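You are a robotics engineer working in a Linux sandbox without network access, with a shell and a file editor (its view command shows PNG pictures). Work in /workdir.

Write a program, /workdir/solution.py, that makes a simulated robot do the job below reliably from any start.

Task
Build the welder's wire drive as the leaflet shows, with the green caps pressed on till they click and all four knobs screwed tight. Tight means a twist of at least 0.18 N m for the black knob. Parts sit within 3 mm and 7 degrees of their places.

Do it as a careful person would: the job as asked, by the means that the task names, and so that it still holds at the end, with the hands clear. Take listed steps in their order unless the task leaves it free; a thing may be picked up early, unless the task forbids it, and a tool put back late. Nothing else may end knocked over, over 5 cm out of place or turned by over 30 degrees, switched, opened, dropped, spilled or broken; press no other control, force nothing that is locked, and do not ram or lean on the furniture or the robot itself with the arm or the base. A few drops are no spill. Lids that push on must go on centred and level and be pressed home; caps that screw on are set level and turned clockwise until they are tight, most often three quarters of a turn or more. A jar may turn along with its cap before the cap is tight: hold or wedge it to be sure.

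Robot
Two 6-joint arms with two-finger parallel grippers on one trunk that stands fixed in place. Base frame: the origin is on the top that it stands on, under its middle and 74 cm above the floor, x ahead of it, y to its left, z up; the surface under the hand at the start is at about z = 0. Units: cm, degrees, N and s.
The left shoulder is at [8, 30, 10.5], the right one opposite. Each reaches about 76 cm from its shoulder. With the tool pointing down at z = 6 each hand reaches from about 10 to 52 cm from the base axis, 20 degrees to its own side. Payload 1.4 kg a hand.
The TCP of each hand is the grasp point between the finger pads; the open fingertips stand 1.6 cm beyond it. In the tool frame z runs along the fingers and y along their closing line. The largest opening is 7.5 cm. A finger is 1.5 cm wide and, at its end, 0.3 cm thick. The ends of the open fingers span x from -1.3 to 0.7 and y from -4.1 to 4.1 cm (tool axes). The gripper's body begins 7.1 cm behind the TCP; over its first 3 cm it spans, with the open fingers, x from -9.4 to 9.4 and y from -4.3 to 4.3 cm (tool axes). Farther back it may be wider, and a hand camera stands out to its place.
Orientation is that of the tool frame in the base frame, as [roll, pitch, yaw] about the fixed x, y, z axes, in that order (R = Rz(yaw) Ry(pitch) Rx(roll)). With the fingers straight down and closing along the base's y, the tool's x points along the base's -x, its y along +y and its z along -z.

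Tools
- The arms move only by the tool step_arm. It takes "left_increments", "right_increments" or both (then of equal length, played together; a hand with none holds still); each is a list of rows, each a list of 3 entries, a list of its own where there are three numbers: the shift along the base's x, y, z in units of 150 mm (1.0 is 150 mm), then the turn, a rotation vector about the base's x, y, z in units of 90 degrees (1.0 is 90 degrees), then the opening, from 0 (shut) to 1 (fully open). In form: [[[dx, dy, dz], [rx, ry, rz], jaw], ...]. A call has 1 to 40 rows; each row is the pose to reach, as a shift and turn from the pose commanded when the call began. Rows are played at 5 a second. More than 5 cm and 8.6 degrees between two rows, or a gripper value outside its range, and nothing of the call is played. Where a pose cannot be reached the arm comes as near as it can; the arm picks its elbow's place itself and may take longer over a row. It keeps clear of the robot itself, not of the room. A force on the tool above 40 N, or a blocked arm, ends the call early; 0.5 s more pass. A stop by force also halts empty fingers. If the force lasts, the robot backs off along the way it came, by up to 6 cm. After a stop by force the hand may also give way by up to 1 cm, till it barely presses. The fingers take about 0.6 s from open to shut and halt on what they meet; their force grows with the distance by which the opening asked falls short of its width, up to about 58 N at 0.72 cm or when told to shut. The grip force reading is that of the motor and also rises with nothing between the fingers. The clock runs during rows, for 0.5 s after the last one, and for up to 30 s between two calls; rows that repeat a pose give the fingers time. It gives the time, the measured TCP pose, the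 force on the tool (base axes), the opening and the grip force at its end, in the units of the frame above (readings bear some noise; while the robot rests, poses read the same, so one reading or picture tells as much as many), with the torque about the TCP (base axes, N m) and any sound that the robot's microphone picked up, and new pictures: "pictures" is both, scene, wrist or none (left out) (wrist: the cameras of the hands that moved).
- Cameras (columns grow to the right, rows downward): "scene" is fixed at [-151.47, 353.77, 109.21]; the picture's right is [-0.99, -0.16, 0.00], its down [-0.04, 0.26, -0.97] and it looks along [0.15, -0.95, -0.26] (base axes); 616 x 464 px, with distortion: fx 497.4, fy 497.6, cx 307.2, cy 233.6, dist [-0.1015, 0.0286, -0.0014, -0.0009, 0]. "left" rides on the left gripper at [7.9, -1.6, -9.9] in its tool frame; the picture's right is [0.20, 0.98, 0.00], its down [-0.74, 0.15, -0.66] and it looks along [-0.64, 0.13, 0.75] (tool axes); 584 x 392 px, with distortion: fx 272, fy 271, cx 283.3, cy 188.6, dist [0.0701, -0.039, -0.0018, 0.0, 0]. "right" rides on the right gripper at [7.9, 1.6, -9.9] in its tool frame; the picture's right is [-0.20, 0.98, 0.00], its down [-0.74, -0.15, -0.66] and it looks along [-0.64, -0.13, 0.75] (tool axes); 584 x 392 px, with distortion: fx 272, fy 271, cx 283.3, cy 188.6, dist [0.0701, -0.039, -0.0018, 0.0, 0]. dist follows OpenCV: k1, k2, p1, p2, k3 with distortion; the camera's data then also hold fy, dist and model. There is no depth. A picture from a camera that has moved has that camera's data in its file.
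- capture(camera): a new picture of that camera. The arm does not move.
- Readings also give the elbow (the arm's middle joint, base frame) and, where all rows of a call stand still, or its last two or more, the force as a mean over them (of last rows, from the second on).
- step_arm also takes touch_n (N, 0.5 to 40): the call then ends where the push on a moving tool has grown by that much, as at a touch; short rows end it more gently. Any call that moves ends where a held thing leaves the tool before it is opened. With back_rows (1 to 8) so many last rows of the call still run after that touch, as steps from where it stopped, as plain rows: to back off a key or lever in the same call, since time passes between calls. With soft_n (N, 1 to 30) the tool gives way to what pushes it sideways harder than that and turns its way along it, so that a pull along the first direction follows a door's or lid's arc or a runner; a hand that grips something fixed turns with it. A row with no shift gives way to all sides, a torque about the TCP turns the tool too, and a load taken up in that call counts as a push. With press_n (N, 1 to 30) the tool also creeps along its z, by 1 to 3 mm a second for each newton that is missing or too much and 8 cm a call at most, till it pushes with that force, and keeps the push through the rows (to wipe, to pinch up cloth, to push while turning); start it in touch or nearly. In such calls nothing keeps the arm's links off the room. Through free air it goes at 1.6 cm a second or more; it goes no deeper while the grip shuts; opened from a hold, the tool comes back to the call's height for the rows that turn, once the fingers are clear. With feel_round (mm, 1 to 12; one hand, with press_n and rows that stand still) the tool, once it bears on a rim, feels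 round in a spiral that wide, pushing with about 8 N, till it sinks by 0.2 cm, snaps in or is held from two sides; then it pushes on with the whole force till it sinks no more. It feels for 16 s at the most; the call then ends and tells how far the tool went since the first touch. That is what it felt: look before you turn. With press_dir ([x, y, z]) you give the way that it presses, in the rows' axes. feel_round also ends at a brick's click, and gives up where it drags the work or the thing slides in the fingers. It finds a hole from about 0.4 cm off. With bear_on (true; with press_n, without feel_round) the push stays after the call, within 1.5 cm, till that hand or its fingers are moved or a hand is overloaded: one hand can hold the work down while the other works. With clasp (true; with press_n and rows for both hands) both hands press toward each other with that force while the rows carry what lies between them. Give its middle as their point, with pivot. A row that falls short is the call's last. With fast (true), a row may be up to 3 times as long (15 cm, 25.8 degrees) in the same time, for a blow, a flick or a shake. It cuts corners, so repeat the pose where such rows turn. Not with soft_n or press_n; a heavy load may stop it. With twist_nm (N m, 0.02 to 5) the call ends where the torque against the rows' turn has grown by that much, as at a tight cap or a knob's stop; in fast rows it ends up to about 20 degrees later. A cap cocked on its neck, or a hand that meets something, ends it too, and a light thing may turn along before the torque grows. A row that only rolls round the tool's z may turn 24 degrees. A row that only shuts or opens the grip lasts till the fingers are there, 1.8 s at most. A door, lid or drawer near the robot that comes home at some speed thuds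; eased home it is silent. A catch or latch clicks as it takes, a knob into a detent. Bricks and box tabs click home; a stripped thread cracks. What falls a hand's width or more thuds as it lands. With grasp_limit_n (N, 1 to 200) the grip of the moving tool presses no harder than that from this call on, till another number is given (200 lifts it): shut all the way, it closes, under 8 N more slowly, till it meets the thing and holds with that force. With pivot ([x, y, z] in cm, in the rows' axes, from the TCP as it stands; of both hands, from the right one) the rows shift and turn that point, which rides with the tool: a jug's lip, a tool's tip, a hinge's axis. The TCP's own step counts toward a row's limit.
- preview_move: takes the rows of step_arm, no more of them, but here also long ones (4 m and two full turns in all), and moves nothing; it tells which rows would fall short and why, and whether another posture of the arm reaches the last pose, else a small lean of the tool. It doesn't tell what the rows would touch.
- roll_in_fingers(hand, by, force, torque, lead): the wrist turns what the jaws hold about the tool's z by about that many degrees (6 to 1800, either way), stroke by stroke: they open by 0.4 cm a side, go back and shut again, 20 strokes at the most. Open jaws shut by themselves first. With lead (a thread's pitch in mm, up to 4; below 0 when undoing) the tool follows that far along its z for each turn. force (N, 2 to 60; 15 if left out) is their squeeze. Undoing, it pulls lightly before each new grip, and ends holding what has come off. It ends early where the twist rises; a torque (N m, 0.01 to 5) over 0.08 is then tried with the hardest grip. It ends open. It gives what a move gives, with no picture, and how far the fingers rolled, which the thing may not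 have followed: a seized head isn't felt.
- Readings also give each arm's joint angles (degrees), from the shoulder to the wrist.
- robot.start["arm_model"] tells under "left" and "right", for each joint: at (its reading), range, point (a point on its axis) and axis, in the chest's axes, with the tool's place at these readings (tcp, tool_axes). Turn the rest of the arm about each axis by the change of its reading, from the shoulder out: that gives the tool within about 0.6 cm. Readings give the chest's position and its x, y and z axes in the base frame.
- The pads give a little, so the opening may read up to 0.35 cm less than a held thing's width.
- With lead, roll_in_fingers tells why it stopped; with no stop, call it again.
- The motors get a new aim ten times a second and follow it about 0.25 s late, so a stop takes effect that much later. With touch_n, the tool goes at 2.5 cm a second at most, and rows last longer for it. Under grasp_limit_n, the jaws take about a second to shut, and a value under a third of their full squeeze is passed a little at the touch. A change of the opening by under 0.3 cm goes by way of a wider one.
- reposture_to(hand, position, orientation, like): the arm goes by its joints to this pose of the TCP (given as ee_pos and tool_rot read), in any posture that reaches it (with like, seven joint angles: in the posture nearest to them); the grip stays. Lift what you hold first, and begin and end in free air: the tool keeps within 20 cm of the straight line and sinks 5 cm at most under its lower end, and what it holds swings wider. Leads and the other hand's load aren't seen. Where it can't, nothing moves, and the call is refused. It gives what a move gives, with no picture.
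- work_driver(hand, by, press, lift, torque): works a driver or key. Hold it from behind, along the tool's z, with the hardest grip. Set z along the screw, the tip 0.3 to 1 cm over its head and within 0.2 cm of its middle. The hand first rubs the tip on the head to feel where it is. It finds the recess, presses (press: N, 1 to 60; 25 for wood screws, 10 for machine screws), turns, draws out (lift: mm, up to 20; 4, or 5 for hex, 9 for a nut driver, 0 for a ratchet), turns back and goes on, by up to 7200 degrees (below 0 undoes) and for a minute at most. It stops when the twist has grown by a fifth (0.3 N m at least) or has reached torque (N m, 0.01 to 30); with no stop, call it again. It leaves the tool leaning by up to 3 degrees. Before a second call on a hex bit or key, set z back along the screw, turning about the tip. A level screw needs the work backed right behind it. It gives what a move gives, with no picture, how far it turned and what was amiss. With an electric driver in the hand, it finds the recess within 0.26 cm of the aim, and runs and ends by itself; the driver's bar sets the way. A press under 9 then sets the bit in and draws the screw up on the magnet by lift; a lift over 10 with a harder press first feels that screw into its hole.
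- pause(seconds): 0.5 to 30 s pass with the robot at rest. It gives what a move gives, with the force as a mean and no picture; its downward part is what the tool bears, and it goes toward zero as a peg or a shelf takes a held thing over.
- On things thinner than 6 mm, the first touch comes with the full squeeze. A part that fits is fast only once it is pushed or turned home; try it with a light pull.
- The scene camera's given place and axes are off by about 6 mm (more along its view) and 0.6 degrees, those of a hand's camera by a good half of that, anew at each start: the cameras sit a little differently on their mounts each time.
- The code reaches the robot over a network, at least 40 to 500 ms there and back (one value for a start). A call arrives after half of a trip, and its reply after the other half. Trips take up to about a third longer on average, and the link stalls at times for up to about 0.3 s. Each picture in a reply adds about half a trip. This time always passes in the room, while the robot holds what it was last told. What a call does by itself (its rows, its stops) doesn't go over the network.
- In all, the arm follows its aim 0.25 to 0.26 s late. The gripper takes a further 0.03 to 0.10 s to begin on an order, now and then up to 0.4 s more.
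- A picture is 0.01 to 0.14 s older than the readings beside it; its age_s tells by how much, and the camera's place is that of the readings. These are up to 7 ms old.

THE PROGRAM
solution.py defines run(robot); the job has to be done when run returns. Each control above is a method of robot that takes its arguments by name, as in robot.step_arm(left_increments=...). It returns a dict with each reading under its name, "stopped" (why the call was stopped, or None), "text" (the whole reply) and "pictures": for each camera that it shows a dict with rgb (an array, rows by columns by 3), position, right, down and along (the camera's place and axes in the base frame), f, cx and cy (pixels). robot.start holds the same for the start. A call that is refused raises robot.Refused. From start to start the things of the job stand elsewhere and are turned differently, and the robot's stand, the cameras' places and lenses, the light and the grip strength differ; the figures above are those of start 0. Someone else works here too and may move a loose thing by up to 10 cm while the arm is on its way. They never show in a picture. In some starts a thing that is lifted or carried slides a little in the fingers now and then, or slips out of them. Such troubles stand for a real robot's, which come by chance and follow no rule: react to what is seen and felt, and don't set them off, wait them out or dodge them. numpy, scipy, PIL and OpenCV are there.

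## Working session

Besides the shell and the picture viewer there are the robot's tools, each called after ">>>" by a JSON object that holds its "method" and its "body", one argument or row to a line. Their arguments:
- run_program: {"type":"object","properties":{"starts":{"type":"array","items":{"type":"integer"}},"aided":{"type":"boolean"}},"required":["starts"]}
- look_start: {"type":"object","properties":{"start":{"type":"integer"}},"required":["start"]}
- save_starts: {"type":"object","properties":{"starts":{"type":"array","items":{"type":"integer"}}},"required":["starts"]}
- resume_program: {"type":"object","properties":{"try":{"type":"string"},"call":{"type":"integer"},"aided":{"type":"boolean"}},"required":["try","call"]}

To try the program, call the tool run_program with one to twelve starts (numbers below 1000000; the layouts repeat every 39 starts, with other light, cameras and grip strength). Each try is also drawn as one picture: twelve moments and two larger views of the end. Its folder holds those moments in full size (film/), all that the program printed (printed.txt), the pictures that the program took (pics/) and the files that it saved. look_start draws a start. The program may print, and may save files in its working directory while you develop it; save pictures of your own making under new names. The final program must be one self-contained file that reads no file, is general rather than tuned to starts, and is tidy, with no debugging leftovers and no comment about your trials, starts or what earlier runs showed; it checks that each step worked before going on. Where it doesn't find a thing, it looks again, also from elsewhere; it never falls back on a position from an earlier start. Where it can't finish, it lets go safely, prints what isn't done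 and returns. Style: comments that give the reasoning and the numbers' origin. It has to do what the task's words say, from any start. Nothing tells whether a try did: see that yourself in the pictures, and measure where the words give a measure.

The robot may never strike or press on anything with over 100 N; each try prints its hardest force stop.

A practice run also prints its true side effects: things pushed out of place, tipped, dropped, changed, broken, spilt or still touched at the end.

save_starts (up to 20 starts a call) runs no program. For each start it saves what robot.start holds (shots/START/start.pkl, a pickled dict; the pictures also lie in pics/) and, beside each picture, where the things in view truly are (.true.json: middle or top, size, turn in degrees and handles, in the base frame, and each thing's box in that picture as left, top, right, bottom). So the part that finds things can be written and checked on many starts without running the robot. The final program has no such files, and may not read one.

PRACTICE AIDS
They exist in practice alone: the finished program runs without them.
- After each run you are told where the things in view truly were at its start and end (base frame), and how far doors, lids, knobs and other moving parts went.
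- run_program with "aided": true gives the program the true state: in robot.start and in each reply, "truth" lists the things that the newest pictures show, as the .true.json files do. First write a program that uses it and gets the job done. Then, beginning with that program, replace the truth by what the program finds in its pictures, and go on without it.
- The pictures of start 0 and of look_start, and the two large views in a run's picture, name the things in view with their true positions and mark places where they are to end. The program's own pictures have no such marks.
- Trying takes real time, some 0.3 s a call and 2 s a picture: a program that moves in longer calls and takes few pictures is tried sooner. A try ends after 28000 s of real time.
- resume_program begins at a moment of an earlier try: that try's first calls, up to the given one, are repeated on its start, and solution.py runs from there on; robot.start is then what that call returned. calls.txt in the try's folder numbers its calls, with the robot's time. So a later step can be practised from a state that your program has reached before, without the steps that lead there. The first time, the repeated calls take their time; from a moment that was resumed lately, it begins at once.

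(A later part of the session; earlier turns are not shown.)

```bash
cd /workdir && cat src/f_find.py src/g_bench.py
```

```text
# ----------------------------------------------------------------------------
# Finding things in a picture: first by colour and silhouette, then exactly by their edges.
# ----------------------------------------------------------------------------
# The colours of each family of look-alikes, with its kinds.
FAMILIES = (((BLUE,), ("arm",)), ((RED,), ("tensioner",)), ((GREEN,), ("cap",)),
            ((YELLOW, ORANGE, BRASS), ("yellow", "orange", "pinion")), ((GREY,), ("gear", "steel", "roller", "knob")))
FAMILY = {kind: family for family in FAMILIES for kind in family[1]}
COLOURED = {"arm": 2, "tensioner": 1}  # these have bare metal or black after so many solids


class Part:
    """A part at the pose T, last measured from `distance` away."""

    def __init__(self, kind, T, distance=0.0, score=1.0):
        self.kind, self.T, self.distance, self.score = kind, T, distance, score
        self.failures = 0

    @property
    def shape(self):
        return SHAPES[self.kind]

    @property
    def middle(self):
        return apply(self.T, self.shape.middle)

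    @property
    def on_body(self):
        return self.middle[2] > PLATE_HEIGHT - 1

    @property
    def rest(self):
        return int(np.argmax(rests(self.kind)[:, 2, :3] @ self.T[2, :3]))


def find_body(view, fingers):
    """Search a picture for the plate, a grey oblong with bare table round it, and fit the body there."""
    step = 0.5
    plane = grid(*(np.arange(-50, 50, step) + at for at in view.eye[:2]), [PLATE_HEIGHT])[:, :, 0]
    colours = view.sample(view.colours(grown(view.silhouette(*fingers[:2]), 5)), plane, HIDDEN)
    grey, other = colours == GREY, (colours != GREY) & (colours != HIDDEN)
    evidence = (0.3 * grey - other).astype(np.float32)
    offsets, guesses = grid(*[np.arange(-34, 35) * step] * 2, [0])[:, :, 0], []
    for turn in range(-90, 90, 6):
        outside = (abs(offsets @ rot(Z, turn)) - BODY.solids[0].max(0))[..., :2].max(2)
        template = np.where(outside < 0, 1, -1.0 * (outside < 3)).astype(np.float32)
        _, score, _, (column, row) = cv2.minMaxLoc(cv2.matchTemplate(evidence, template, cv2.TM_CCORR))
        guesses.append((score, turn, plane[row + 34, column + 34]))
    score, turn, middle = max(guesses, key=lambda guess: guess[0])
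    if score < 560:  # a whole plate scores 1400; the corner of a larger grey thing gets a third of that
        return Match(None)
    # The arm's errors mostly misjudge the distance. The oblong fits either way round; the posts do not.
    spread = np.c_[spread_of(0.4, 3), np.r_[0.05 * (middle - view.eye), 0, 0, 0]]
    matches = [view.fit(BODY, pose(rot(Z, turn + half), middle), spread, [fingers]) for half in (0, 180)]
    return view.fit(BODY, max(matches, key=lambda match: match.support).T, spread / 2, [fingers])


def family_mask(colours, family):
    """The pixels of a family's colours, with bores, inserts and highlights filled in."""
    mask = np.isin(colours, family[0])
    if BRASS in family[0]:
        mask |= (colours == WOOD) & (patches(colours == WOOD)[1] < 900)  # pale brass has the colour of wood
    return grown(opened(mask | (patches(~mask)[1] < 900), 1), 1) & (colours != HIDDEN)


def thick_points(mask):
    """The middles of a mask's blobs with their half thickness in pixels, the thickest first."""
    depth = cv2.distanceTransform(np.pad(mask, 1).astype(np.uint8), cv2.DIST_L2, 5)[1:-1, 1:-1]
    rows, columns = np.nonzero((depth >= cv2.dilate(depth, disc(6))) & (depth > 2.5))
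    points = []
    for n in np.argsort(-depth[rows, columns]):
        pixel = np.array([columns[n], rows[n]], float)
        if all(norm(pixel - other) > 1.5 * half for other, half in points):
            points.append((pixel, depth[rows[n], columns[n]]))
    return points


class Blob:
    """A blob with its surroundings at 8 pixels a cm, to lay silhouettes on."""

    HALF = 64  # pixels; enough for the longest part

    def __init__(self, view, colours, own, pixel, reach, point):
        numbers, _ = patches(own & painted(view.size, [pixel + circle(reach, 0)[:, :2]]))
        members = np.argwhere(numbers == numbers[int(pixel[1]), int(pixel[0])])
        self.pixel, self.size = members.mean(0)[::-1], len(members) ** 0.5
        self.view, self.zoom = view, 8 / view.scale(point)
        layers = np.dstack([own, own | (colours == GREY), colours != HIDDEN]).astype(np.float32)
        warp = np.c_[self.zoom * np.eye(2), self.HALF - self.zoom * self.pixel]
        self.layers = cv2.warpAffine(layers, warp, (2 * self.HALF + 1,) * 2)

    def masks(self, kind, T):
        """The coloured area and the whole silhouette of a part, in a square round the blob's centroid."""
        view, shape = self.view, SHAPES[kind]
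        pixels = np.clip((view.project(apply(T, shape.corners)) - self.pixel) * self.zoom, -self.HALF, self.HALF)
        half = int(abs(pixels).max()) + 6
        polygons = np.split(pixels + half, np.cumsum([len(solid) for solid in shape.solids[:-1]]))
        count, size = COLOURED.get(kind, len(polygons)), (2 * half + 1,) * 2
        coloured, plain = painted(size, polygons[:count]), painted(size, polygons[count:])
        # The plain solids hide the coloured ones if they are on the camera's side.
        in_front = T[:3, 0] @ (view.eye - T[:3, 3]) > 0 and (coloured & ~plain).any()
        return coloured & ~plain if in_front else coloured, coloured | plain

    def overlap(self, kind, T):
        """Overlap over union of a part laid on the blob's centroid, and the pixel that its middle then has."""
        coloured, whole = self.masks(kind, T)
        offset = len(whole) // 2 - np.argwhere(coloured).mean(0)[::-1]
        own, solid, shown = cv2.getRectSubPix(self.layers, whole.shape, tuple(self.HALF + offset)).transpose(2, 0, 1)
        rim = grown(whole, 5) & ~whole
        union = whole.sum() + 2 * own[rim].sum() + 0.7 * (1 - shown[rim]).sum()
        return np.where(coloured, own, solid)[whole].sum() / union, self.pixel + offset / self.zoom

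    def odds(self, part, match):
        """The log odds that the blob is this fitted part. The weights are a logistic fit to labelled pictures."""
        coloured, whole = self.masks(part.kind, part.T)
        own, solid, shown = cv2.getRectSubPix(self.layers, whole.shape, (self.HALF, self.HALF)).transpose(2, 0, 1)
        near = grown(whole, 1)
        filled, spilt = np.where(coloured, own, solid)[whole].mean(), own[grown(whole, 5) & ~near].mean()
        brass = np.clip(brassiness(self.view, part.T) - 0.15, -0.15, 0.15) if part.kind == "knob" else 0
        return (16 * (filled - spilt) - 2 * shown[near & ~whole].mean() + match.support * (18.6 + match.length / self.size)
                + 21 * brass - 2.8 * (part.rest > 0) - 20.4)


def likely_kinds(view, colours, kinds, pixel, half):
    """Narrow a family down by the tint within `half` pixels of a blob's middle."""
    inner = painted(view.size, [pixel + circle(0.85 * half, 0)[:, :2]])
    red, blue = view.ratios[inner].T
    if "orange" in kinds:
        return ["orange"] if np.median(red) > -0.47 * np.median(blue) else ["yellow", "pinion"]
    if "knob" in kinds and (colours <= WOOD).any():
        table = np.median((view.rgb[..., 1] / np.where(colours == WOOD, 1.25, 1))[colours <= WOOD])
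        light = np.median(view.rgb[inner]) / table
        return ["gear"] * int(light > 0.9) + ["steel"] * int(light > 0.55) + ["knob", "roller"] * int(light < 0.95)
    return kinds


def brassiness(view, T):
    """How clearly a knob at that pose shows its brass thread, which a black roller lacks."""
    facing = T[:3, 2] @ unit(view.eye - T[:3, 3])
    ring, around = (view.sample(view.ratios @ [1, -1], apply(T, circle(radius, 1.8 * (facing > 0))), 0) for radius in (0.47, 0.85))
    return np.median(ring) - np.median(around)


# ----------------------------------------------------------------------------
# The bench: a map of the bare table, the drive's body and the parts.
# ----------------------------------------------------------------------------
BOARD_HEIGHT = 0.9
PLATE_REACH = BODY.corners.max(0)
CELL = 0.4
CELLS = grid(np.arange(-40, 85, CELL), np.arange(-110, 110, CELL), [0])[:, :, 0]


def depth_in(mask):
    """How far each cell lies inside the mask, in cm; below 0 outside."""
    inside, outside = (cv2.distanceTransform(side.astype(np.uint8), cv2.DIST_L2, 5) for side in (mask, ~mask))
    return CELL * np.clip(np.where(mask, inside - 0.5, 0.5 - outside), -200, 200)


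def cells_round(points):
    """The cells in the hull of these points."""
    return painted(CELLS.shape[1::-1], [(points - CELLS[0, 0])[:, 1::-1] / CELL])


def cell_of(points):
    index = np.clip(np.round((points - CELLS[0, 0])[..., :2] / CELL), 0, np.array(CELLS.shape[:2]) - 1).astype(int)
    return index[..., 0], index[..., 1]


class Floor:
    """What has been seen of the table. Whatever has not been seen bare is taken for an obstacle."""

    def __init__(self):
        self.mat, self.wood, self.looked, self.hunch = np.zeros((4, *CELLS.shape[:2]), np.float32)
        self.bare = np.zeros(CELLS.shape[:2], bool)
        self.unknown = ~self.bare
        self.board = self.blocked = self.tall = self.beyond = depth_in(self.bare)

    def enter(self, view, colours):
        strong = grown(opened((colours > GREY) & (colours < HIDDEN), 4), 8)  # fringes of these may pass for wood
        bare = opened(colours <= WOOD, 3) & ~strong
        colours = np.where(bare | (colours == HIDDEN), colours, GREY)
        distance = np.linalg.norm(CELLS - view.eye, axis=2)
        near = (distance < 60) & ((CELLS - view.eye) @ view.camera[:3, 2] > 0.55 * distance)
        low, high = (view.sample(colours, CELLS[near] + z * Z, HIDDEN) for z in (0, BOARD_HEIGHT))
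        weight = (35 / distance[near]) ** 4  # near pictures are both sharper and better placed
        self.mat[near] += weight * ((low == MAT) | (high == MAT))
        self.wood[near] += weight * ((low == WOOD) & (high == WOOD))
        self.looked[near] += np.minimum(weight, 1.5) * (low != HIDDEN)
        self.bare[near] |= low == MAT

    def digest(self, home, explained):
        """Turn the votes into distance maps. `home` is the robot's own room; `explained` cells bear known things."""
        numbers, areas = patches(opened(self.wood > self.mat, 2))
        board = np.zeros_like(self.bare)
        for number in np.unique(numbers[areas * CELL ** 2 > 120]):
            board |= cells_round(CELLS[numbers == number])
        self.board = depth_in(opened(board & (self.wood >= self.mat), 1))
        free = self.bare | (self.board > -1.2) & ((self.wood > 0) | (self.board < 0)) | explained
        free = patches(free)[1] * CELL ** 2 > 100
        self.unknown = opened(~free, 1)
        self.blocked = depth_in(opened(~free, 3))
        self.tall = depth_in(opened(~(free | home), 3))
        self.beyond = depth_in(~cells_round(CELLS[opened(free & self.bare, 6) | home]))

    def suspect(self, point):
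        """Something has gone from there, so the table round it is worth a new look."""
        near = np.exp(-(np.linalg.norm((CELLS - point)[..., :2], axis=2) / 14) ** 2)
        self.hunch = self.hunch / 2 + near
        self.looked *= np.where(near > 0.05, 0, 0.7)

    def height(self, point):
        return BOARD_HEIGHT * (self.board[cell_of(point)] > 0)

    def above_ground(self, points, margin=0.0):
        """The distance to the table and to the boards, which are taken to be wider by the margin."""
        return np.minimum(points[..., 2], np.maximum(-self.board[cell_of(points)] - margin, points[..., 2] - BOARD_HEIGHT))

    def from_obstacles(self, points):
        """The distance to all unknown ground, which is taken to rise from its rim at 60 degrees, like the leaflet.

        In the robot's own room nothing is taller than 11 cm, or the hands could not have started there.
        Beyond all the table seen there may be a wall.
        """
        cell, z = cell_of(points), points[..., 2]
        low, tall = (np.maximum(-depth[cell], 0.5 * (z - 1.5) - 0.87 * depth[cell]) for depth in (self.blocked, self.tall))
        return np.minimum(np.minimum(np.maximum(low, z - 11), tall), -self.beyond[cell])


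class Bench:
    def __init__(self, arms):
        self.arms, self.floor = arms, Floor()
        self.body, self.loose, self.built = None, [], []
        self.mishaps = []  # tool poses at which something went wrong

    def things(self, but=None):
        """The (shape, pose) of all known things."""
        body = [] if self.body is None else [(BODY, self.body), (HOUSING, self.body)]
        return body + [(part.shape, part.T) for part in self.loose + self.built if part is not but]

    def lose(self, part):
        if part in self.loose:
            self.loose.remove(part)
        self.floor.suspect(part.middle)

    def blockers(self, arm, view, but=None):
        return [arm.fingers(view)] + [(shape, T, -0.05) for shape, T in self.things(but)]

    def digest(self):
        # The robot's room reaches as far as its hands stand at the start, and as wide as they are when rolled.
        home = np.vstack([apply(arm.calibration.stand, arm.model.base + box((-35, 44), (-12, 12), [0])) for arm in self.arms])
        explained = cells_round(apply(self.body, box((-11, 13), (-13, 13), [0])))
        for part in self.loose:
            explained |= cells_round(part.middle + circle(part.shape.radius + 0.8, 0))
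        self.floor.digest(cells_round(home), explained)

    def clearance(self, points, but=None, reach=4.0):
        """The distance from each point to all but the ground and the robot, exact up to `reach`."""
        flat = points.reshape(-1, 3)
        clear = self.floor.from_obstacles(flat)
        low, high = flat.min(0), flat.max(0)
        for shape, T in self.things(but):
            middle = apply(T, shape.middle)
            if norm(np.clip(middle, low, high) - middle) < shape.radius + reach:
                local = apply(inv(T), flat)
                near = (abs(local - shape.middle) < shape.corners.max(0) - shape.middle + reach).all(1)
                clear[near] = np.minimum(clear[near], shape.distance(local[near]))
        return clear.reshape(points.shape[:-1])

    def ground(self, view, pixel, height, on_plate=False):
        """Where a pixel's ray meets something `height` above the plate, or above a board or the table."""
        level = PLATE_HEIGHT + 0.3 if on_plate else self.floor.height(view.at_height(pixel, BOARD_HEIGHT / 2 + height))
        return view.at_height(pixel, level + height)

    def lies(self, view, pixel, kind, on_plate):
        """All ways in which such a part can lie at that pixel: flat, or tipped over the edge of a board."""
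        shape = SHAPES[kind]
        for rest in rests(kind):
            height = apply(rest, shape.middle)[2]
            point = self.ground(view, pixel, height, on_plate)
            stands = [pose(None, point - height * Z)]
            if abs(self.floor.board[cell_of(point)] + shape.radius / 2) < shape.radius / 2 + 0.8:
                around = circle(1.5, 0, 8)[:-1]
                tip = rot(unit(np.cross(self.floor.board[cell_of(point + around)] @ around, Z)), min(42 / shape.radius, 28))
                stands.append(pose(tip, view.at_height(pixel, height + 0.5) - height * tip[:, 2]))
            step = 360 if kind in ROUND and abs(rest[2, 2]) > 0.9 else 15
            for stand in stands:
                yield from stand @ spins(step, 180 if kind == "orange" and abs(rest[2, 2]) > 0.9 else 360) @ rest

    def measure(self, arm, view, part, but=None, shift=0.2, turn=7.0):
        """Fit a part's edges. Its distance is the most doubtful; it can lean only at a board's edge or on the body."""
        uneven = abs(self.floor.board[cell_of(part.middle)]) < part.shape.radius + 0.8 or part.on_body
        lean = turn if uneven else 1.0
        spread = np.c_[spread_of(shift, (lean, lean, turn)), np.r_[0.3 * unit(part.middle - view.eye), 0, 0, 0]]
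        return view.fit(part.shape, part.T, spread, self.blockers(arm, view, but or part))

    def identify(self, arm, blob, kinds, known, on_plate):
        """The part that best explains a blob, or None. Silhouettes make a short list; edges decide."""
        view, best = blob.view, []
        guesses = [(*blob.overlap(kind, T), kind, T) for kind in kinds for T in self.lies(view, blob.pixel, kind, on_plate)]
        guesses.sort(key=lambda guess: -guess[0])
        for score, pixel, kind, T in itertools.takewhile(lambda guess: guess[0] > max(0.55, guesses[0][0] - 0.15), guesses):
            part = Part(kind, T, score=score)
            rivals = [other for other in best if other.kind == kind and other.rest == part.rest]
            if len(rivals) < 2 + 2 * (kind in ("orange", "yellow")) and all(gap(other.T, T)[1] > 25 or kind in ROUND for other in rivals):
                part.T = shifted(T, view.at_height(pixel, part.middle[2]) - part.middle)
                best.append(part)
        best += [Part(known.kind, known.T)] if known else []
        for part in best:
            match = self.measure(arm, view, part, known)
            part.T, part.distance = match.T, norm(part.middle - view.eye)
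            part.score = blob.odds(part, match)
        return max((part for part in best if part.score > 0), key=lambda part: part.score, default=None)

    def notice(self, arm, view, anew=None):
        """Bring the map and the loose parts up to date from a picture. The part `anew` is measured in any case."""
        hidden = view.silhouette(*arm.fingers(view)[:2])
        for part in self.built + [arm.held] * bool(arm.held):
            hidden |= view.silhouette(part.shape, part.T)
        on_body = view.colours(grown(hidden, 5))
        body = grown(view.silhouette(BODY, self.body) | view.silhouette(HOUSING, self.body), 3)
        on_table = np.where(body & (on_body == GREY), HIDDEN, on_body)
        self.floor.enter(view, on_table)
        self.digest()
        taken = np.zeros_like(hidden)
        for family in FAMILIES:
            own = family_mask(on_table, family) & ~taken
            for part in [part for part in self.loose if part.kind in family[1]]:
                area = view.silhouette(part.shape, part.T)
                shown = view.shows(apply(part.T, part.shape.corners), [(BULK, self.body, 0)]).mean()
                if shown < 0.8 or np.mean(on_body[area] != HIDDEN) < 0.7:
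                    continue
                distance = norm(part.middle - view.eye)
                if distance < 1.3 * part.distance + 15 and own[grown(area, 3)].mean() < 0.08:
                    self.lose(part)
                elif distance > 0.8 * part.distance and own[area].mean() > 0.45 and part is not anew:
                    taken |= grown(area, 2)
            for pixel, half in thick_points(own):
                bare = np.mean(on_table[painted(view.size, [pixel + circle(2 * half + 6, 0)[:, :2]]) & ~own] <= WOOD)
                on_plate = bare < 0.25 and (abs(apply(inv(self.body), self.ground(view, pixel, 0.8, True))) < PLATE_REACH).all()
                point, colours = self.ground(view, pixel, 0.8, on_plate), on_body if on_plate else on_table
                if (taken[int(pixel[1]), int(pixel[0])] or norm(point - view.eye) > 52
                        or not 0.35 < half / view.scale(point) < 3.3 or bare < 0.25 and not on_plate):
                    continue
                known = min((part for part in self.loose if part.kind in family[1]
                             and norm(np.cross(part.middle - point, view.rays(pixel))) < part.shape.radius + 0.7),
                            key=lambda part: norm(part.middle - point), default=None)
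                # Grey parts are round, and may touch other grey things in the picture.
                blob = Blob(view, colours, own, pixel, half * (1.5 if GREY in family[0] else 9), point)
                found = self.identify(arm, blob, likely_kinds(view, colours, family[1], pixel, half), known, on_plate)
                if found and all(norm(found.middle - part.middle) > 1.5 for part in self.built):
                    taken |= grown(view.silhouette(found.shape, found.T), 2)
                    if known is None:
                        self.loose.append(found)
                    elif found.distance < 1.2 * known.distance or known is anew or norm(found.middle - known.middle) > 1.5:
                        known.kind, known.T, known.distance, known.score = found.kind, found.T, found.distance, found.score
        self.digest()
```

```bash
cd /workdir && cat src/h_ways.py src/i_grasps.py src/j_job.py
```

```text
# ----------------------------------------------------------------------------
# Planning: ways through free air, and places to look from.
# ----------------------------------------------------------------------------
PARK = np.array([0, -29, 84, 50, 90, 0.0])  # joint angles with the hand high up and drawn in
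FOREARM = 8  # the number of the first ball beyond the elbow


@functools.lru_cache(maxsize=None)
def trunk_balls(other):
    """The feet of the arms and of the mast between them, that mast, and the other arm, which is parked whenever this one works."""
    feet = np.vstack([box((2.5, 5), side * other.model.base[1] + np.array([-5.2, 0, 5.2]), [0]) for side in (1, -1)] + [0 * Z])
    mast = box([-1.5], [0], np.arange(3, 60, 4))
    points, radii = other.balls(PARK, 7, as_read=True)
    return np.vstack([feet, mast, points[radii > 1]]), np.r_[[4.8] * len(feet), [3.7] * len(mast), radii[radii > 1] + 1.5]


def own_room(bench, arm, postures, width):
    """The clearance from the rest of the robot, which it guards by its readings. The sizes are fitted to its refusals."""
    points, radii = arm.balls(postures, width, as_read=True)
    trunk, sizes = trunk_balls(bench.arms[arm is bench.arms[0]])
    rest = np.hstack([points[:, :4], np.broadcast_to(trunk, (len(points), *trunk.shape))])
    moving = np.r_[FOREARM:14, 14:len(radii) - 17:3, -17:0]  # a third of the fine finger balls will do
    apart = np.array([cdist(one[moving], other) for one, other in zip(points, rest)])
    return (apart - radii[moving, None] - np.r_[radii[:4], sizes]).min((1, 2))


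def free_room(bench, arm, postures, width):
    """The least clearance of the arm, and of what it holds, in each posture."""
    points, radii = arm.balls(postures, round(width))
    points, radii = points[:, FOREARM:], radii[FOREARM:]
    if arm.held:
        load = apply(arm.calibration.forward(postures) @ inv(arm.hold), arm.held.shape.corners[::5])
        points, radii = np.hstack([points, load]), np.r_[radii, np.zeros(load.shape[1])]
    room = np.minimum(bench.clearance(points, reach=8), bench.floor.above_ground(points)) - radii
    return np.minimum(room.min(1), own_room(bench, arm, postures, round(width)) + 1)


def plan_way(bench, arm, end, width, room=2.5):
    """The corners of a short way to a posture that keeps `room` from everything, except near its ends.

    The wrist cannot keep the fingers upright high above the table, so the way rises at the shoulder.
    """
    start, rise = arm.aim, -np.eye(6)[1]
    ways = [[start + a * rise, end + b * rise, end] for a, b in sorted(itertools.product((0, 7, 15, 26), repeat=2), key=sum)]
    for a, b, drawn_in in itertools.product((7, 18), (7, 18), ((10, 65, 80), (-15, 60, 65))):
        ways.append([start + a * rise, *(np.r_[q[0], drawn_in, 90, q[5] / 2] for q in (start, end)), end + b * rise, end])
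    shortfalls = []
    for way in ways:
        postures = np.vstack([np.linspace(a, b, int(abs((b - a) / [3, 3, 3, 6, 6, 12]).max()) + 2)
                              for a, b in zip([start] + way, way)])
        clear, tips = free_room(bench, arm, postures, width), arm.model.forward(postures)[:, :3, 3]
        wanted = np.min([clear[n] - 0.4 + 0.25 * np.linalg.norm(tips - tips[n], axis=1) for n in (0, -1)], 0)
        shortfalls.append((np.minimum(wanted, room) - clear).max() + 99 * (arm.model.margin(np.array(way[1:])).min() < 0))
        if shortfalls[-1] <= 0:
            return way
    if min(shortfalls) > 0.6 * room and end is not PARK:
        raise Trouble(f"no free way for the {arm.name} arm")
    return ways[np.argmin(shortfalls)]


def viewpoints(bench, arm, points, weights, distances, chance, room=3.0):
    """Random free postures that look at these points, with how well each sees each point (0 for not at all)."""
    count = 1500
    aims = points[chance.choice(len(points), count, p=weights / weights.sum())]
    leans = np.c_[heading(aims - arm.base), -chance.uniform(-10, 55, count), chance.normal(0, 12, count)]
    tools = np.tile(np.eye(4), (count, 1, 1))
    tools[:, :3, :3] = (Rotation.from_euler("ZYX", leans, degrees=True).as_matrix() @ DOWN
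                        @ Rotation.from_rotvec(np.outer(chance.uniform(-115, 115, count), Z), degrees=True).as_matrix())
    # The aim goes into that half of the picture which the fingers leave free.
    ahead = apply(arm.mount, np.outer(chance.uniform(*distances, count), unit((0, -0.22, 1))))
    tools[:, :3, 3] = aims - apply(tools, ahead[:, None])[:, 0]
    postures = arm.calibration.inverse(tools)
    steep = unit(apply(tools, arm.mount[:3, 3]) - aims)[:, 2] > 0.55
    chosen = np.flatnonzero((arm.model.margin(postures) > 4) & steep)[:120]
    if len(chosen):
        chosen = chosen[free_room(bench, arm, postures[chosen], arm.opening) > room][:50]
    fingers = gripper(round(arm.opening), arm.mirror), np.eye(4)
    free = ~grown(np.pad(arm.view.seen_from(arm.mount).silhouette(*fingers)[1:-1, 1:-1], 1, constant_values=True), 14)
    result = []
    for n in chosen:
        view = arm.view.seen_from(tools[n] @ arm.mount)
        shown = view.sample(free, points, False) & view.shows(points, [(BULK, bench.body, 0)])
        result.append((postures[n], shown * np.minimum(distances[0] * 1.3 / np.linalg.norm(points - view.eye, axis=1), 1) ** 3))
    return result


# ----------------------------------------------------------------------------
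# Planning: how to hold a part, and by way of which places on the table it gets to its seat.
# ----------------------------------------------------------------------------
TIP = BLADE[:, 2].max()
HOVER = 4.5  # the hand waits this far behind a grasp, where its camera sees the whole part
HOP = 2.0  # the cost of picking a part up once more; all other costs are weighed against this


def backed(tool, distance):
    return shifted(tool, -distance * tool[..., :3, 2])


class Holds:
    """All holds in which only the pads touch a kind of part. Each is the tool's pose in the part's frame."""

    def __init__(self, kind):
        found = []
        for point, line, width, (x, depth), risk in PINCHES[kind]:
            balls = np.vstack([hand_balls(width + extra) for extra in (0.3, 1.5)])
            for y, pitch in itertools.product([line, -line][:1 + (len(likenesses(kind)) == 1)], np.arange(0, 360, 7.5)):
                z = rot(y, pitch) @ -Z
                hold = pose(np.c_[np.cross(y, z), y, z], point) @ pose(None, (-x, 0, depth - TIP))
                if (SHAPES[kind].distance(apply(hold, balls[:, :3])) > balls[:, 3]).all():
                    found.append((hold, width, risk, balls))
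        self.poses, self.widths, self.risks, balls = map(np.array, zip(*found))
        self.grasps = likenesses(kind)[:, None] @ self.poses
        ups = (rests(kind)[:, None, None] @ self.grasps)[..., 2, :]
        heights = np.einsum("rlhi,hbi->rlhb", ups[..., :3], balls[..., :3]) + ups[..., 3:]
        self.above_table = (heights > 1.3 * balls[..., 3]).all(-1)
        # A part let go with a tilt of up to 15 degrees falls into its rest, so one hold can stand in for its neighbours.
        y, z = self.poses[:, :3, 1], self.poses[:, :3, 2]
        tilts = np.degrees(np.arccos(np.clip(z @ z.T, -1, 1)))
        self.swaps = np.where((y @ y.T > 0.99) & (self.risks == self.risks[:, None]) & (tilts < 16), (tilts / 9) ** 2, np.inf)


holds = functools.lru_cache(maxsize=None)(Holds)


def strain(arm, tools, lift, fussy=False):
    """The cost of tool poses for their lean, their reach and the nearness of joint limits, on the way there too."""
    ways = tools, shifted(tools, lift * Z), backed(tools, HOVER * (not fussy))
    margin = np.min([arm.model.margin(arm.calibration.inverse(way, rough=True)) for way in ways], 0)
    lean = np.degrees(np.arccos(np.clip(-tools[..., 2, 2], -1, 1))) / 42  # a little beyond this the hand grazes the table
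    far = np.maximum(np.linalg.norm(tools[..., :2, 3] - arm.base[:2], axis=-1) - 35, 0) / 25
    return np.where(margin > 3, 4 / np.maximum(margin, 3) + lean ** 8 + (lean ** 2 + far ** 2) * (1 + 5 * fussy), np.inf)


def crowding(bench, arm, tools, opening, part):
    """The cost of tool poses for the nearness of other things, and of poses that went wrong. Coarser balls want more room."""
    postures = arm.calibration.inverse(tools)
    points, radii = arm.balls(postures, round(opening, 1))
    points, radii = points[:, FOREARM:], radii[FOREARM:]
    slack = ((bench.clearance(points, part, reach=7) - radii) / np.minimum(0.2 + 0.55 * radii, 1.1)).min(1)
    slack = np.minimum(slack, own_room(bench, arm, postures, round(opening)) + 0.5)
    sunk = np.maximum(1.3 * radii - bench.floor.above_ground(points, margin=0.5), 0).max(1)
    shy = sum(5 * np.exp(-np.sum(((tools - tool) * [1.6, 1.6, 1.6, 0.3]) ** 2, (1, 2))) for tool in bench.mishaps)
    return np.where((slack > 0.2) & (sunk < 0.8), np.maximum(1.5 / np.maximum(slack, 0.2) - 0.5, 0) + 8 * sunk + shy, np.inf)


def stance(bench, arm, part, T, hold, width, lift, fussy=False):
    """The cost, tool pose and opening of the best way to have a part at the pose T in this hold."""
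    tools = T @ likenesses(part.kind) @ hold
    costs, options = strain(arm, tools, lift, fussy), [(np.inf, None, None)]
    tools, costs = tools[costs < np.inf], costs[costs < np.inf]
    for extra, risk in ([(0.6, 0)] if fussy else [(1.5, 0), (0.8, 1.2)]) if len(tools) else []:
        total = costs + risk + crowding(bench, arm, tools, width + extra, part)
        options.append((total.min(), tools[total.argmin()], width + extra))
    return min(options, key=lambda option: option[0])


def stroke(bench, arms, knob, opening):
    """The arm that can turn a knob farthest in one go, and its tool poses, clockwise. Far out, a slight lean helps."""
    # With the tips 3.25 cm above the plate, the pads cover the knob's ribs all its way down.
    pinch, options = apply(bench.body, apply(inv(bench.body), knob.middle) * [1, 1, 0] + 3.65 * Z), []
    for arm, lean in itertools.product(arms, (0, 2, 4, 6)):
        tools = pose(rot(unit(np.cross(pinch - arm.base, Z)), lean), pinch) @ spins(-8, -360) @ pose(DOWN, (TIP - 0.4) * Z)
        free = arm.model.margin(arm.calibration.inverse(tools)) > 3
        if free.any():
            free &= crowding(bench, arm, tools, opening - 0.4, knob) < np.inf
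            order = np.roll(np.arange(len(free)), -np.argmin(free))
            longest = max(np.split(order, np.flatnonzero(~free[order])), key=len)[1:]
            options.append((len(longest) * (1 - lean / 9), arm, tools[longest]))
    merit, arm, tools = max(options, key=lambda option: option[0], default=(0, None, None))
    if merit < 2.5:
        raise Trouble("no hand can turn the knob")
    return arm, tools


def places(bench, arms, part):
    """Poses in which a part could be set down on free, even ground near each arm and between them, with their rests."""
    floor, radius = bench.floor, part.shape.radius
    even = (abs(floor.board) > radius + 1.5) & (depth_in(floor.unknown) < -radius - 2) & (CELLS[..., 0] > 6)
    cells = (CELLS + BOARD_HEIGHT * (floor.board > 0)[..., None] * Z)[::5, ::5][even[::5, ::5]]
    room = np.min([bench.clearance(cells + z * Z, part, reach=10) for z in (1, 6)], 0)
    awkward = [np.maximum(abs(np.linalg.norm(cells - arm.base, axis=1) - 30) - 5, 0) / 3 for arm in arms]
    spots = []
    for drawback in awkward + [sum(awkward)]:
        merit = np.minimum(room, 9) - drawback - 99 * (room < radius + 2)
        for _ in range(3 if len(cells) else 0):
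            spots.append(np.argmax(merit))
            merit[np.linalg.norm(cells - cells[spots[-1]], axis=1) < 9] -= 20
    found = [(pose(None, cells[spot]) @ spin @ rest, n) for spot in set(spots) for n, rest in enumerate(rests(part.kind))
             for spin in spins(360 if part.kind in ROUND and abs(rest[2, 2]) > 0.9 else 45)]
    return [np.array(column) for column in zip(*found)] if found else (np.zeros((0, 4, 4)), np.zeros(0, int))


def least_strain(arms, kind, poses, allowed, lift, fussy=False):
    """The strain of the best likeness, for each pose of a part, each arm and each hold."""
    grasps = holds(kind).grasps
    at, like, hold = np.nonzero(allowed & (np.einsum("pi,lhi->plh", poses[:, 2, :3], grasps[..., :3, 2]) < -0.48))
    costs = np.full((len(poses), len(arms), grasps.shape[1]), np.inf)
    for n, arm in enumerate(arms):
        np.minimum.at(costs[:, n], (at, hold), strain(arm, poses[at] @ grasps[like, hold], lift, fussy))
    return costs


class Route:
    """The cheapest way of a part to its seat. Stops on the table pass it to the other hand or set it upright.

    The first hop is made by `arm`, which opens to `opening` and takes the part in `hold`, where it is `width` wide.
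    It lets go at the pose `drop`, where the part then has the pose `stop`. Both are None for the seat.
    """

    def __init__(self, bench, arms, part, seat, lift):
        self.bench, self.arms, self.part, self.lift, self.stances = bench, arms, part, lift, {}
        # The measured height is less sure than that the part lies on the table or on a board.
        bottom = apply(part.T, part.shape.corners)[:, 2].min()
        level = bottom if bottom > 1.6 else BOARD_HEIGHT * (bottom > BOARD_HEIGHT / 2)
        self.poses = np.array([seat, shifted(part.T, (level - bottom) * Z)])
        self.costs = np.vstack([least_strain(arms, part.kind, self.poses[:1], True, lift, fussy=True),
                                least_strain(arms, part.kind, self.poses[1:], True, 1)])
        self.cost = self.solve()
        if self.cost >= self.costs[0].min() + self.costs[1].min() + 2 * HOP + 0.5:
            poses, numbers = places(bench, arms, part)
            self.poses = np.vstack([self.poses, poses])
            self.costs = np.vstack([self.costs, least_strain(arms, part.kind, poses, holds(part.kind).above_table[numbers], 3)])
            self.cost = self.solve()

    def solve(self):
        """Find the best way by strain alone, add the crowding along it, which is slow to reckon, and repeat until it stays best."""
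        held = holds(self.part.kind)
        for _ in range(400):
            value = np.full(len(self.poses), np.inf)
            seating = self.costs[0] + 3 * held.risks
            for _ in range(5):
                arriving = self.costs + value[:, None, None]
                arriving[1] = np.inf
                stopping = arriving.min(0)[:, None] + held.swaps
                leaving = self.costs + np.minimum(seating, stopping.min(2)) + held.risks + HOP
                value[1:] = leaving[1:].min((1, 2))
            if value[1] == np.inf:
                break
            way, node = [], 1
            while node and len(way) < 10:
                arm, hold = np.unravel_index(leaving[node].argmin(), leaving[node].shape)
                swap = stopping[arm, hold].argmin()
                direct = seating[arm, hold] <= stopping[arm, hold, swap]
                way += [(node, arm, hold), (0, arm, hold) if direct else (arriving[:, arm, swap].argmin(), arm, swap)]
                node = way[-1][0]
            if all(key in self.stances for key in way):
                (_, arm, hold), (node, _, _) = way[:2]
                self.arm, self.width = self.arms[arm], held.widths[hold]
                _, tool, self.opening = self.stances[way[0]]
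                self.hold = inv(self.poses[1]) @ tool
                self.stop, self.drop = (self.poses[node], self.stances[way[1]][1]) if node else (None, None)
                return value[1]
            for key in set(way) - set(self.stances):
                node, arm, hold = key
                self.stances[key] = stance(self.bench, self.arms[arm], self.part, self.poses[node], held.poses[hold],
                                           held.widths[hold], (self.lift, 1, 3)[min(node, 2)], fussy=node == 0)
                self.costs[key] = self.stances[key][0]
        return np.inf


# ----------------------------------------------------------------------------
# The robot at the bench: getting its bearings and searching.
# ----------------------------------------------------------------------------
KIT = {"pinion": 1, "gear": 2, "arm": 2, "tensioner": 2, "yellow": 2, "orange": 1, "steel": 2, "roller": 2, "cap": 2, "knob": 4}


class Scout:
    def __init__(self, robot):
        self.link = Link(robot)
        self.bench = Bench([Arm(self.link, name) for name in ("right", "left")])
        self.arms = []  # those that are calibrated
        self.chance = np.random.default_rng(0)

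    def travel(self, arm, posture, opening=None):
        """Go to a posture through free air, with the other arm out of the way."""
        for other in self.bench.arms:
            if other is not arm and abs(other.aim - PARK).max() > 5:
                other.follow(plan_way(self.bench, other, PARK, other.width))
        room = 2.5 if arm in self.arms else 4.0
        if not arm.follow(plan_way(self.bench, arm, posture, max(arm.width, opening or 0), room), opening):
            raise Trouble(f"the {arm.name} arm was stopped on its way: {self.link.reply['stopped']}")

    def locate_body(self):
        """Swing each hand over the table in front of the robot until the body shows."""
        arms = self.bench.arms
        for arm in arms:
            arm.follow([arm.aim - 20 * np.eye(6)[1], PARK], 3.5)
            arm.find_mount(arm.picture())
        for lean, swings in (15, (0, 30, 55)), (30, (42, 15, -15)), (15, (70, 42, 15, -15)):
            for arm in arms:
                for inward in swings:
                    turn = rot(Z, inward * arm.mirror)
                    T = pose(turn @ rot(Y, -lean) @ DOWN, arm.base + turn @ (20, 0, 17 + lean / 5))
                    self.travel(arm, arm.model.inverse(T), 7.5)
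                    view = arm.look()
                    match = find_body(view, arm.fingers(view))
                    if match.support > 0.42:
                        middle = view.at_height(view.project(match.T[:3, 3]), PLATE_HEIGHT)
                        self.bench.body = pose(rot(Z, heading(match.T[:3, 0])), middle)
                        self.learn(arm, view, match)
                        return arm
        raise Trouble("the drive's body is nowhere to be seen")

    def learn(self, arm, view, match):
        """The body stands still, so where it seems to be tells where the camera truly is."""
        body = self.bench.body
        view.camera = body @ inv(match.T) @ view.camera
        arm.calibration.learn(arm.joints, view.camera @ inv(arm.mount), apply(body, BODY.middle), match.information)

    def calibrate(self, arm):
        """Look at the body in postures as unlike as can be. An arm that cannot get near enough stays unused."""
        bench, sightings = self.bench, arm.calibration.sightings
        points = apply(bench.body, BODY.points[BODY.points[:, 2] > -0.2][::12]) + 0.3 * Z
        arm.opening, tried = 7.5, [PARK, arm.aim]
        for _ in range(10):
            bench.digest()
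            options = viewpoints(bench, arm, points, np.ones(len(points)), (20, 42), self.chance, 3 if len(sightings) > 2 else 6)
            if not options or len(sightings) >= 6:
                break
            tried.append(max(options, key=lambda option: option[1].mean() ** 0.5 * np.mean(option[1] > 0) ** 2 * min(
                norm((option[0] - q) * [1, 1, 1, 1, 1, 0.3]) for q in tried))[0])
            try:
                self.travel(arm, tried[-1])
            except Trouble:
                continue
            view = arm.look()
            fingers = arm.fingers(view)
            match = view.fit(BODY, bench.body, spread_of(0.5, 2, bench.body[:3, 3] - view.eye), [fingers])
            if match.support < 0.42 or not sightings:
                match = find_body(view, fingers)
            if match.support > 0.38 and np.less(gap(match.T, bench.body), (15, 20)).all():
                self.learn(arm, view, match)
                if len(sightings) > 3:
                    bench.notice(arm, view)
        if len(sightings) > 3:
            self.arms.append(arm)

    def look_at(self, points, weights, distances):
        """Take the picture that shows most of these points."""
        options = []
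        for arm in self.arms:
            arm.opening = 0.5  # nearly shut fingers hide the least
            for posture, quality in viewpoints(self.bench, arm, points, weights, distances, self.chance):
                options.append((quality @ weights / (1 + abs(posture - arm.aim).max() / 400), arm, posture))
        for _, arm, posture in sorted(options, key=lambda option: -option[0])[:3]:
            try:
                self.travel(arm, posture, 0.5)
            except Trouble:
                continue
            self.bench.notice(arm, arm.look())
            return

    def search(self, kind=None, distances=(26, 42)):
        """Take a picture of where an unknown part, or one of that kind, most likely is."""
        bench, floor = self.bench, self.bench.floor
        reach = np.min([np.linalg.norm(CELLS - arm.base, axis=2) for arm in self.arms], 0)
        beside = np.linalg.norm(CELLS - bench.body[:3, 3], axis=2)
        # A small patch that looks covered is likely a part which has so far shown badly. So is a look-alike seen from afar.
        odd = floor.unknown & (patches(floor.unknown)[1] * CELL ** 2 < 40)
        for part in bench.loose:
            if kind in FAMILY[part.kind][1] and (part.distance > 22 or part.kind == kind):
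                odd |= cells_round(part.middle + circle(1.5, 0))
        open_ground = floor.unknown * np.exp(-np.maximum(floor.blocked, 0) / 12) + (floor.hunch + 0.02) * (floor.blocked < 2)
        interest = (np.where(odd, 6 / (1 + floor.looked / 2) ** 3, open_ground / (1 + floor.looked) ** 3)
                    * (reach < 72) * (CELLS[..., 0] > 0) / (1 + (beside / 50) ** 12))
        interest = (interest * ~cells_round(apply(bench.body, HOUSING.solids[0])))[::3, ::3]
        wanted = interest > 0.01 * interest.max()
        self.look_at(CELLS[::3, ::3][wanted] + Z, interest[wanted], distances)

    def missing(self):
        have = [part.kind for part in self.bench.loose + self.bench.built]
        return [kind for kind, count in KIT.items() if have.count(kind) < count]

    def get_bearings(self):
        first = self.locate_body()
        for arm in sorted(self.bench.arms, key=lambda arm: arm is not first):
            if norm(arm.base - self.bench.body[:3, 3]) < 62 or arm is first:  # from farther off it could not see the body well
                self.calibrate(arm)
        if not self.arms:
            raise Trouble("no hand sees the drive's body well enough")
        for _ in range(18):
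            if not self.missing():
                break
            self.search()
```

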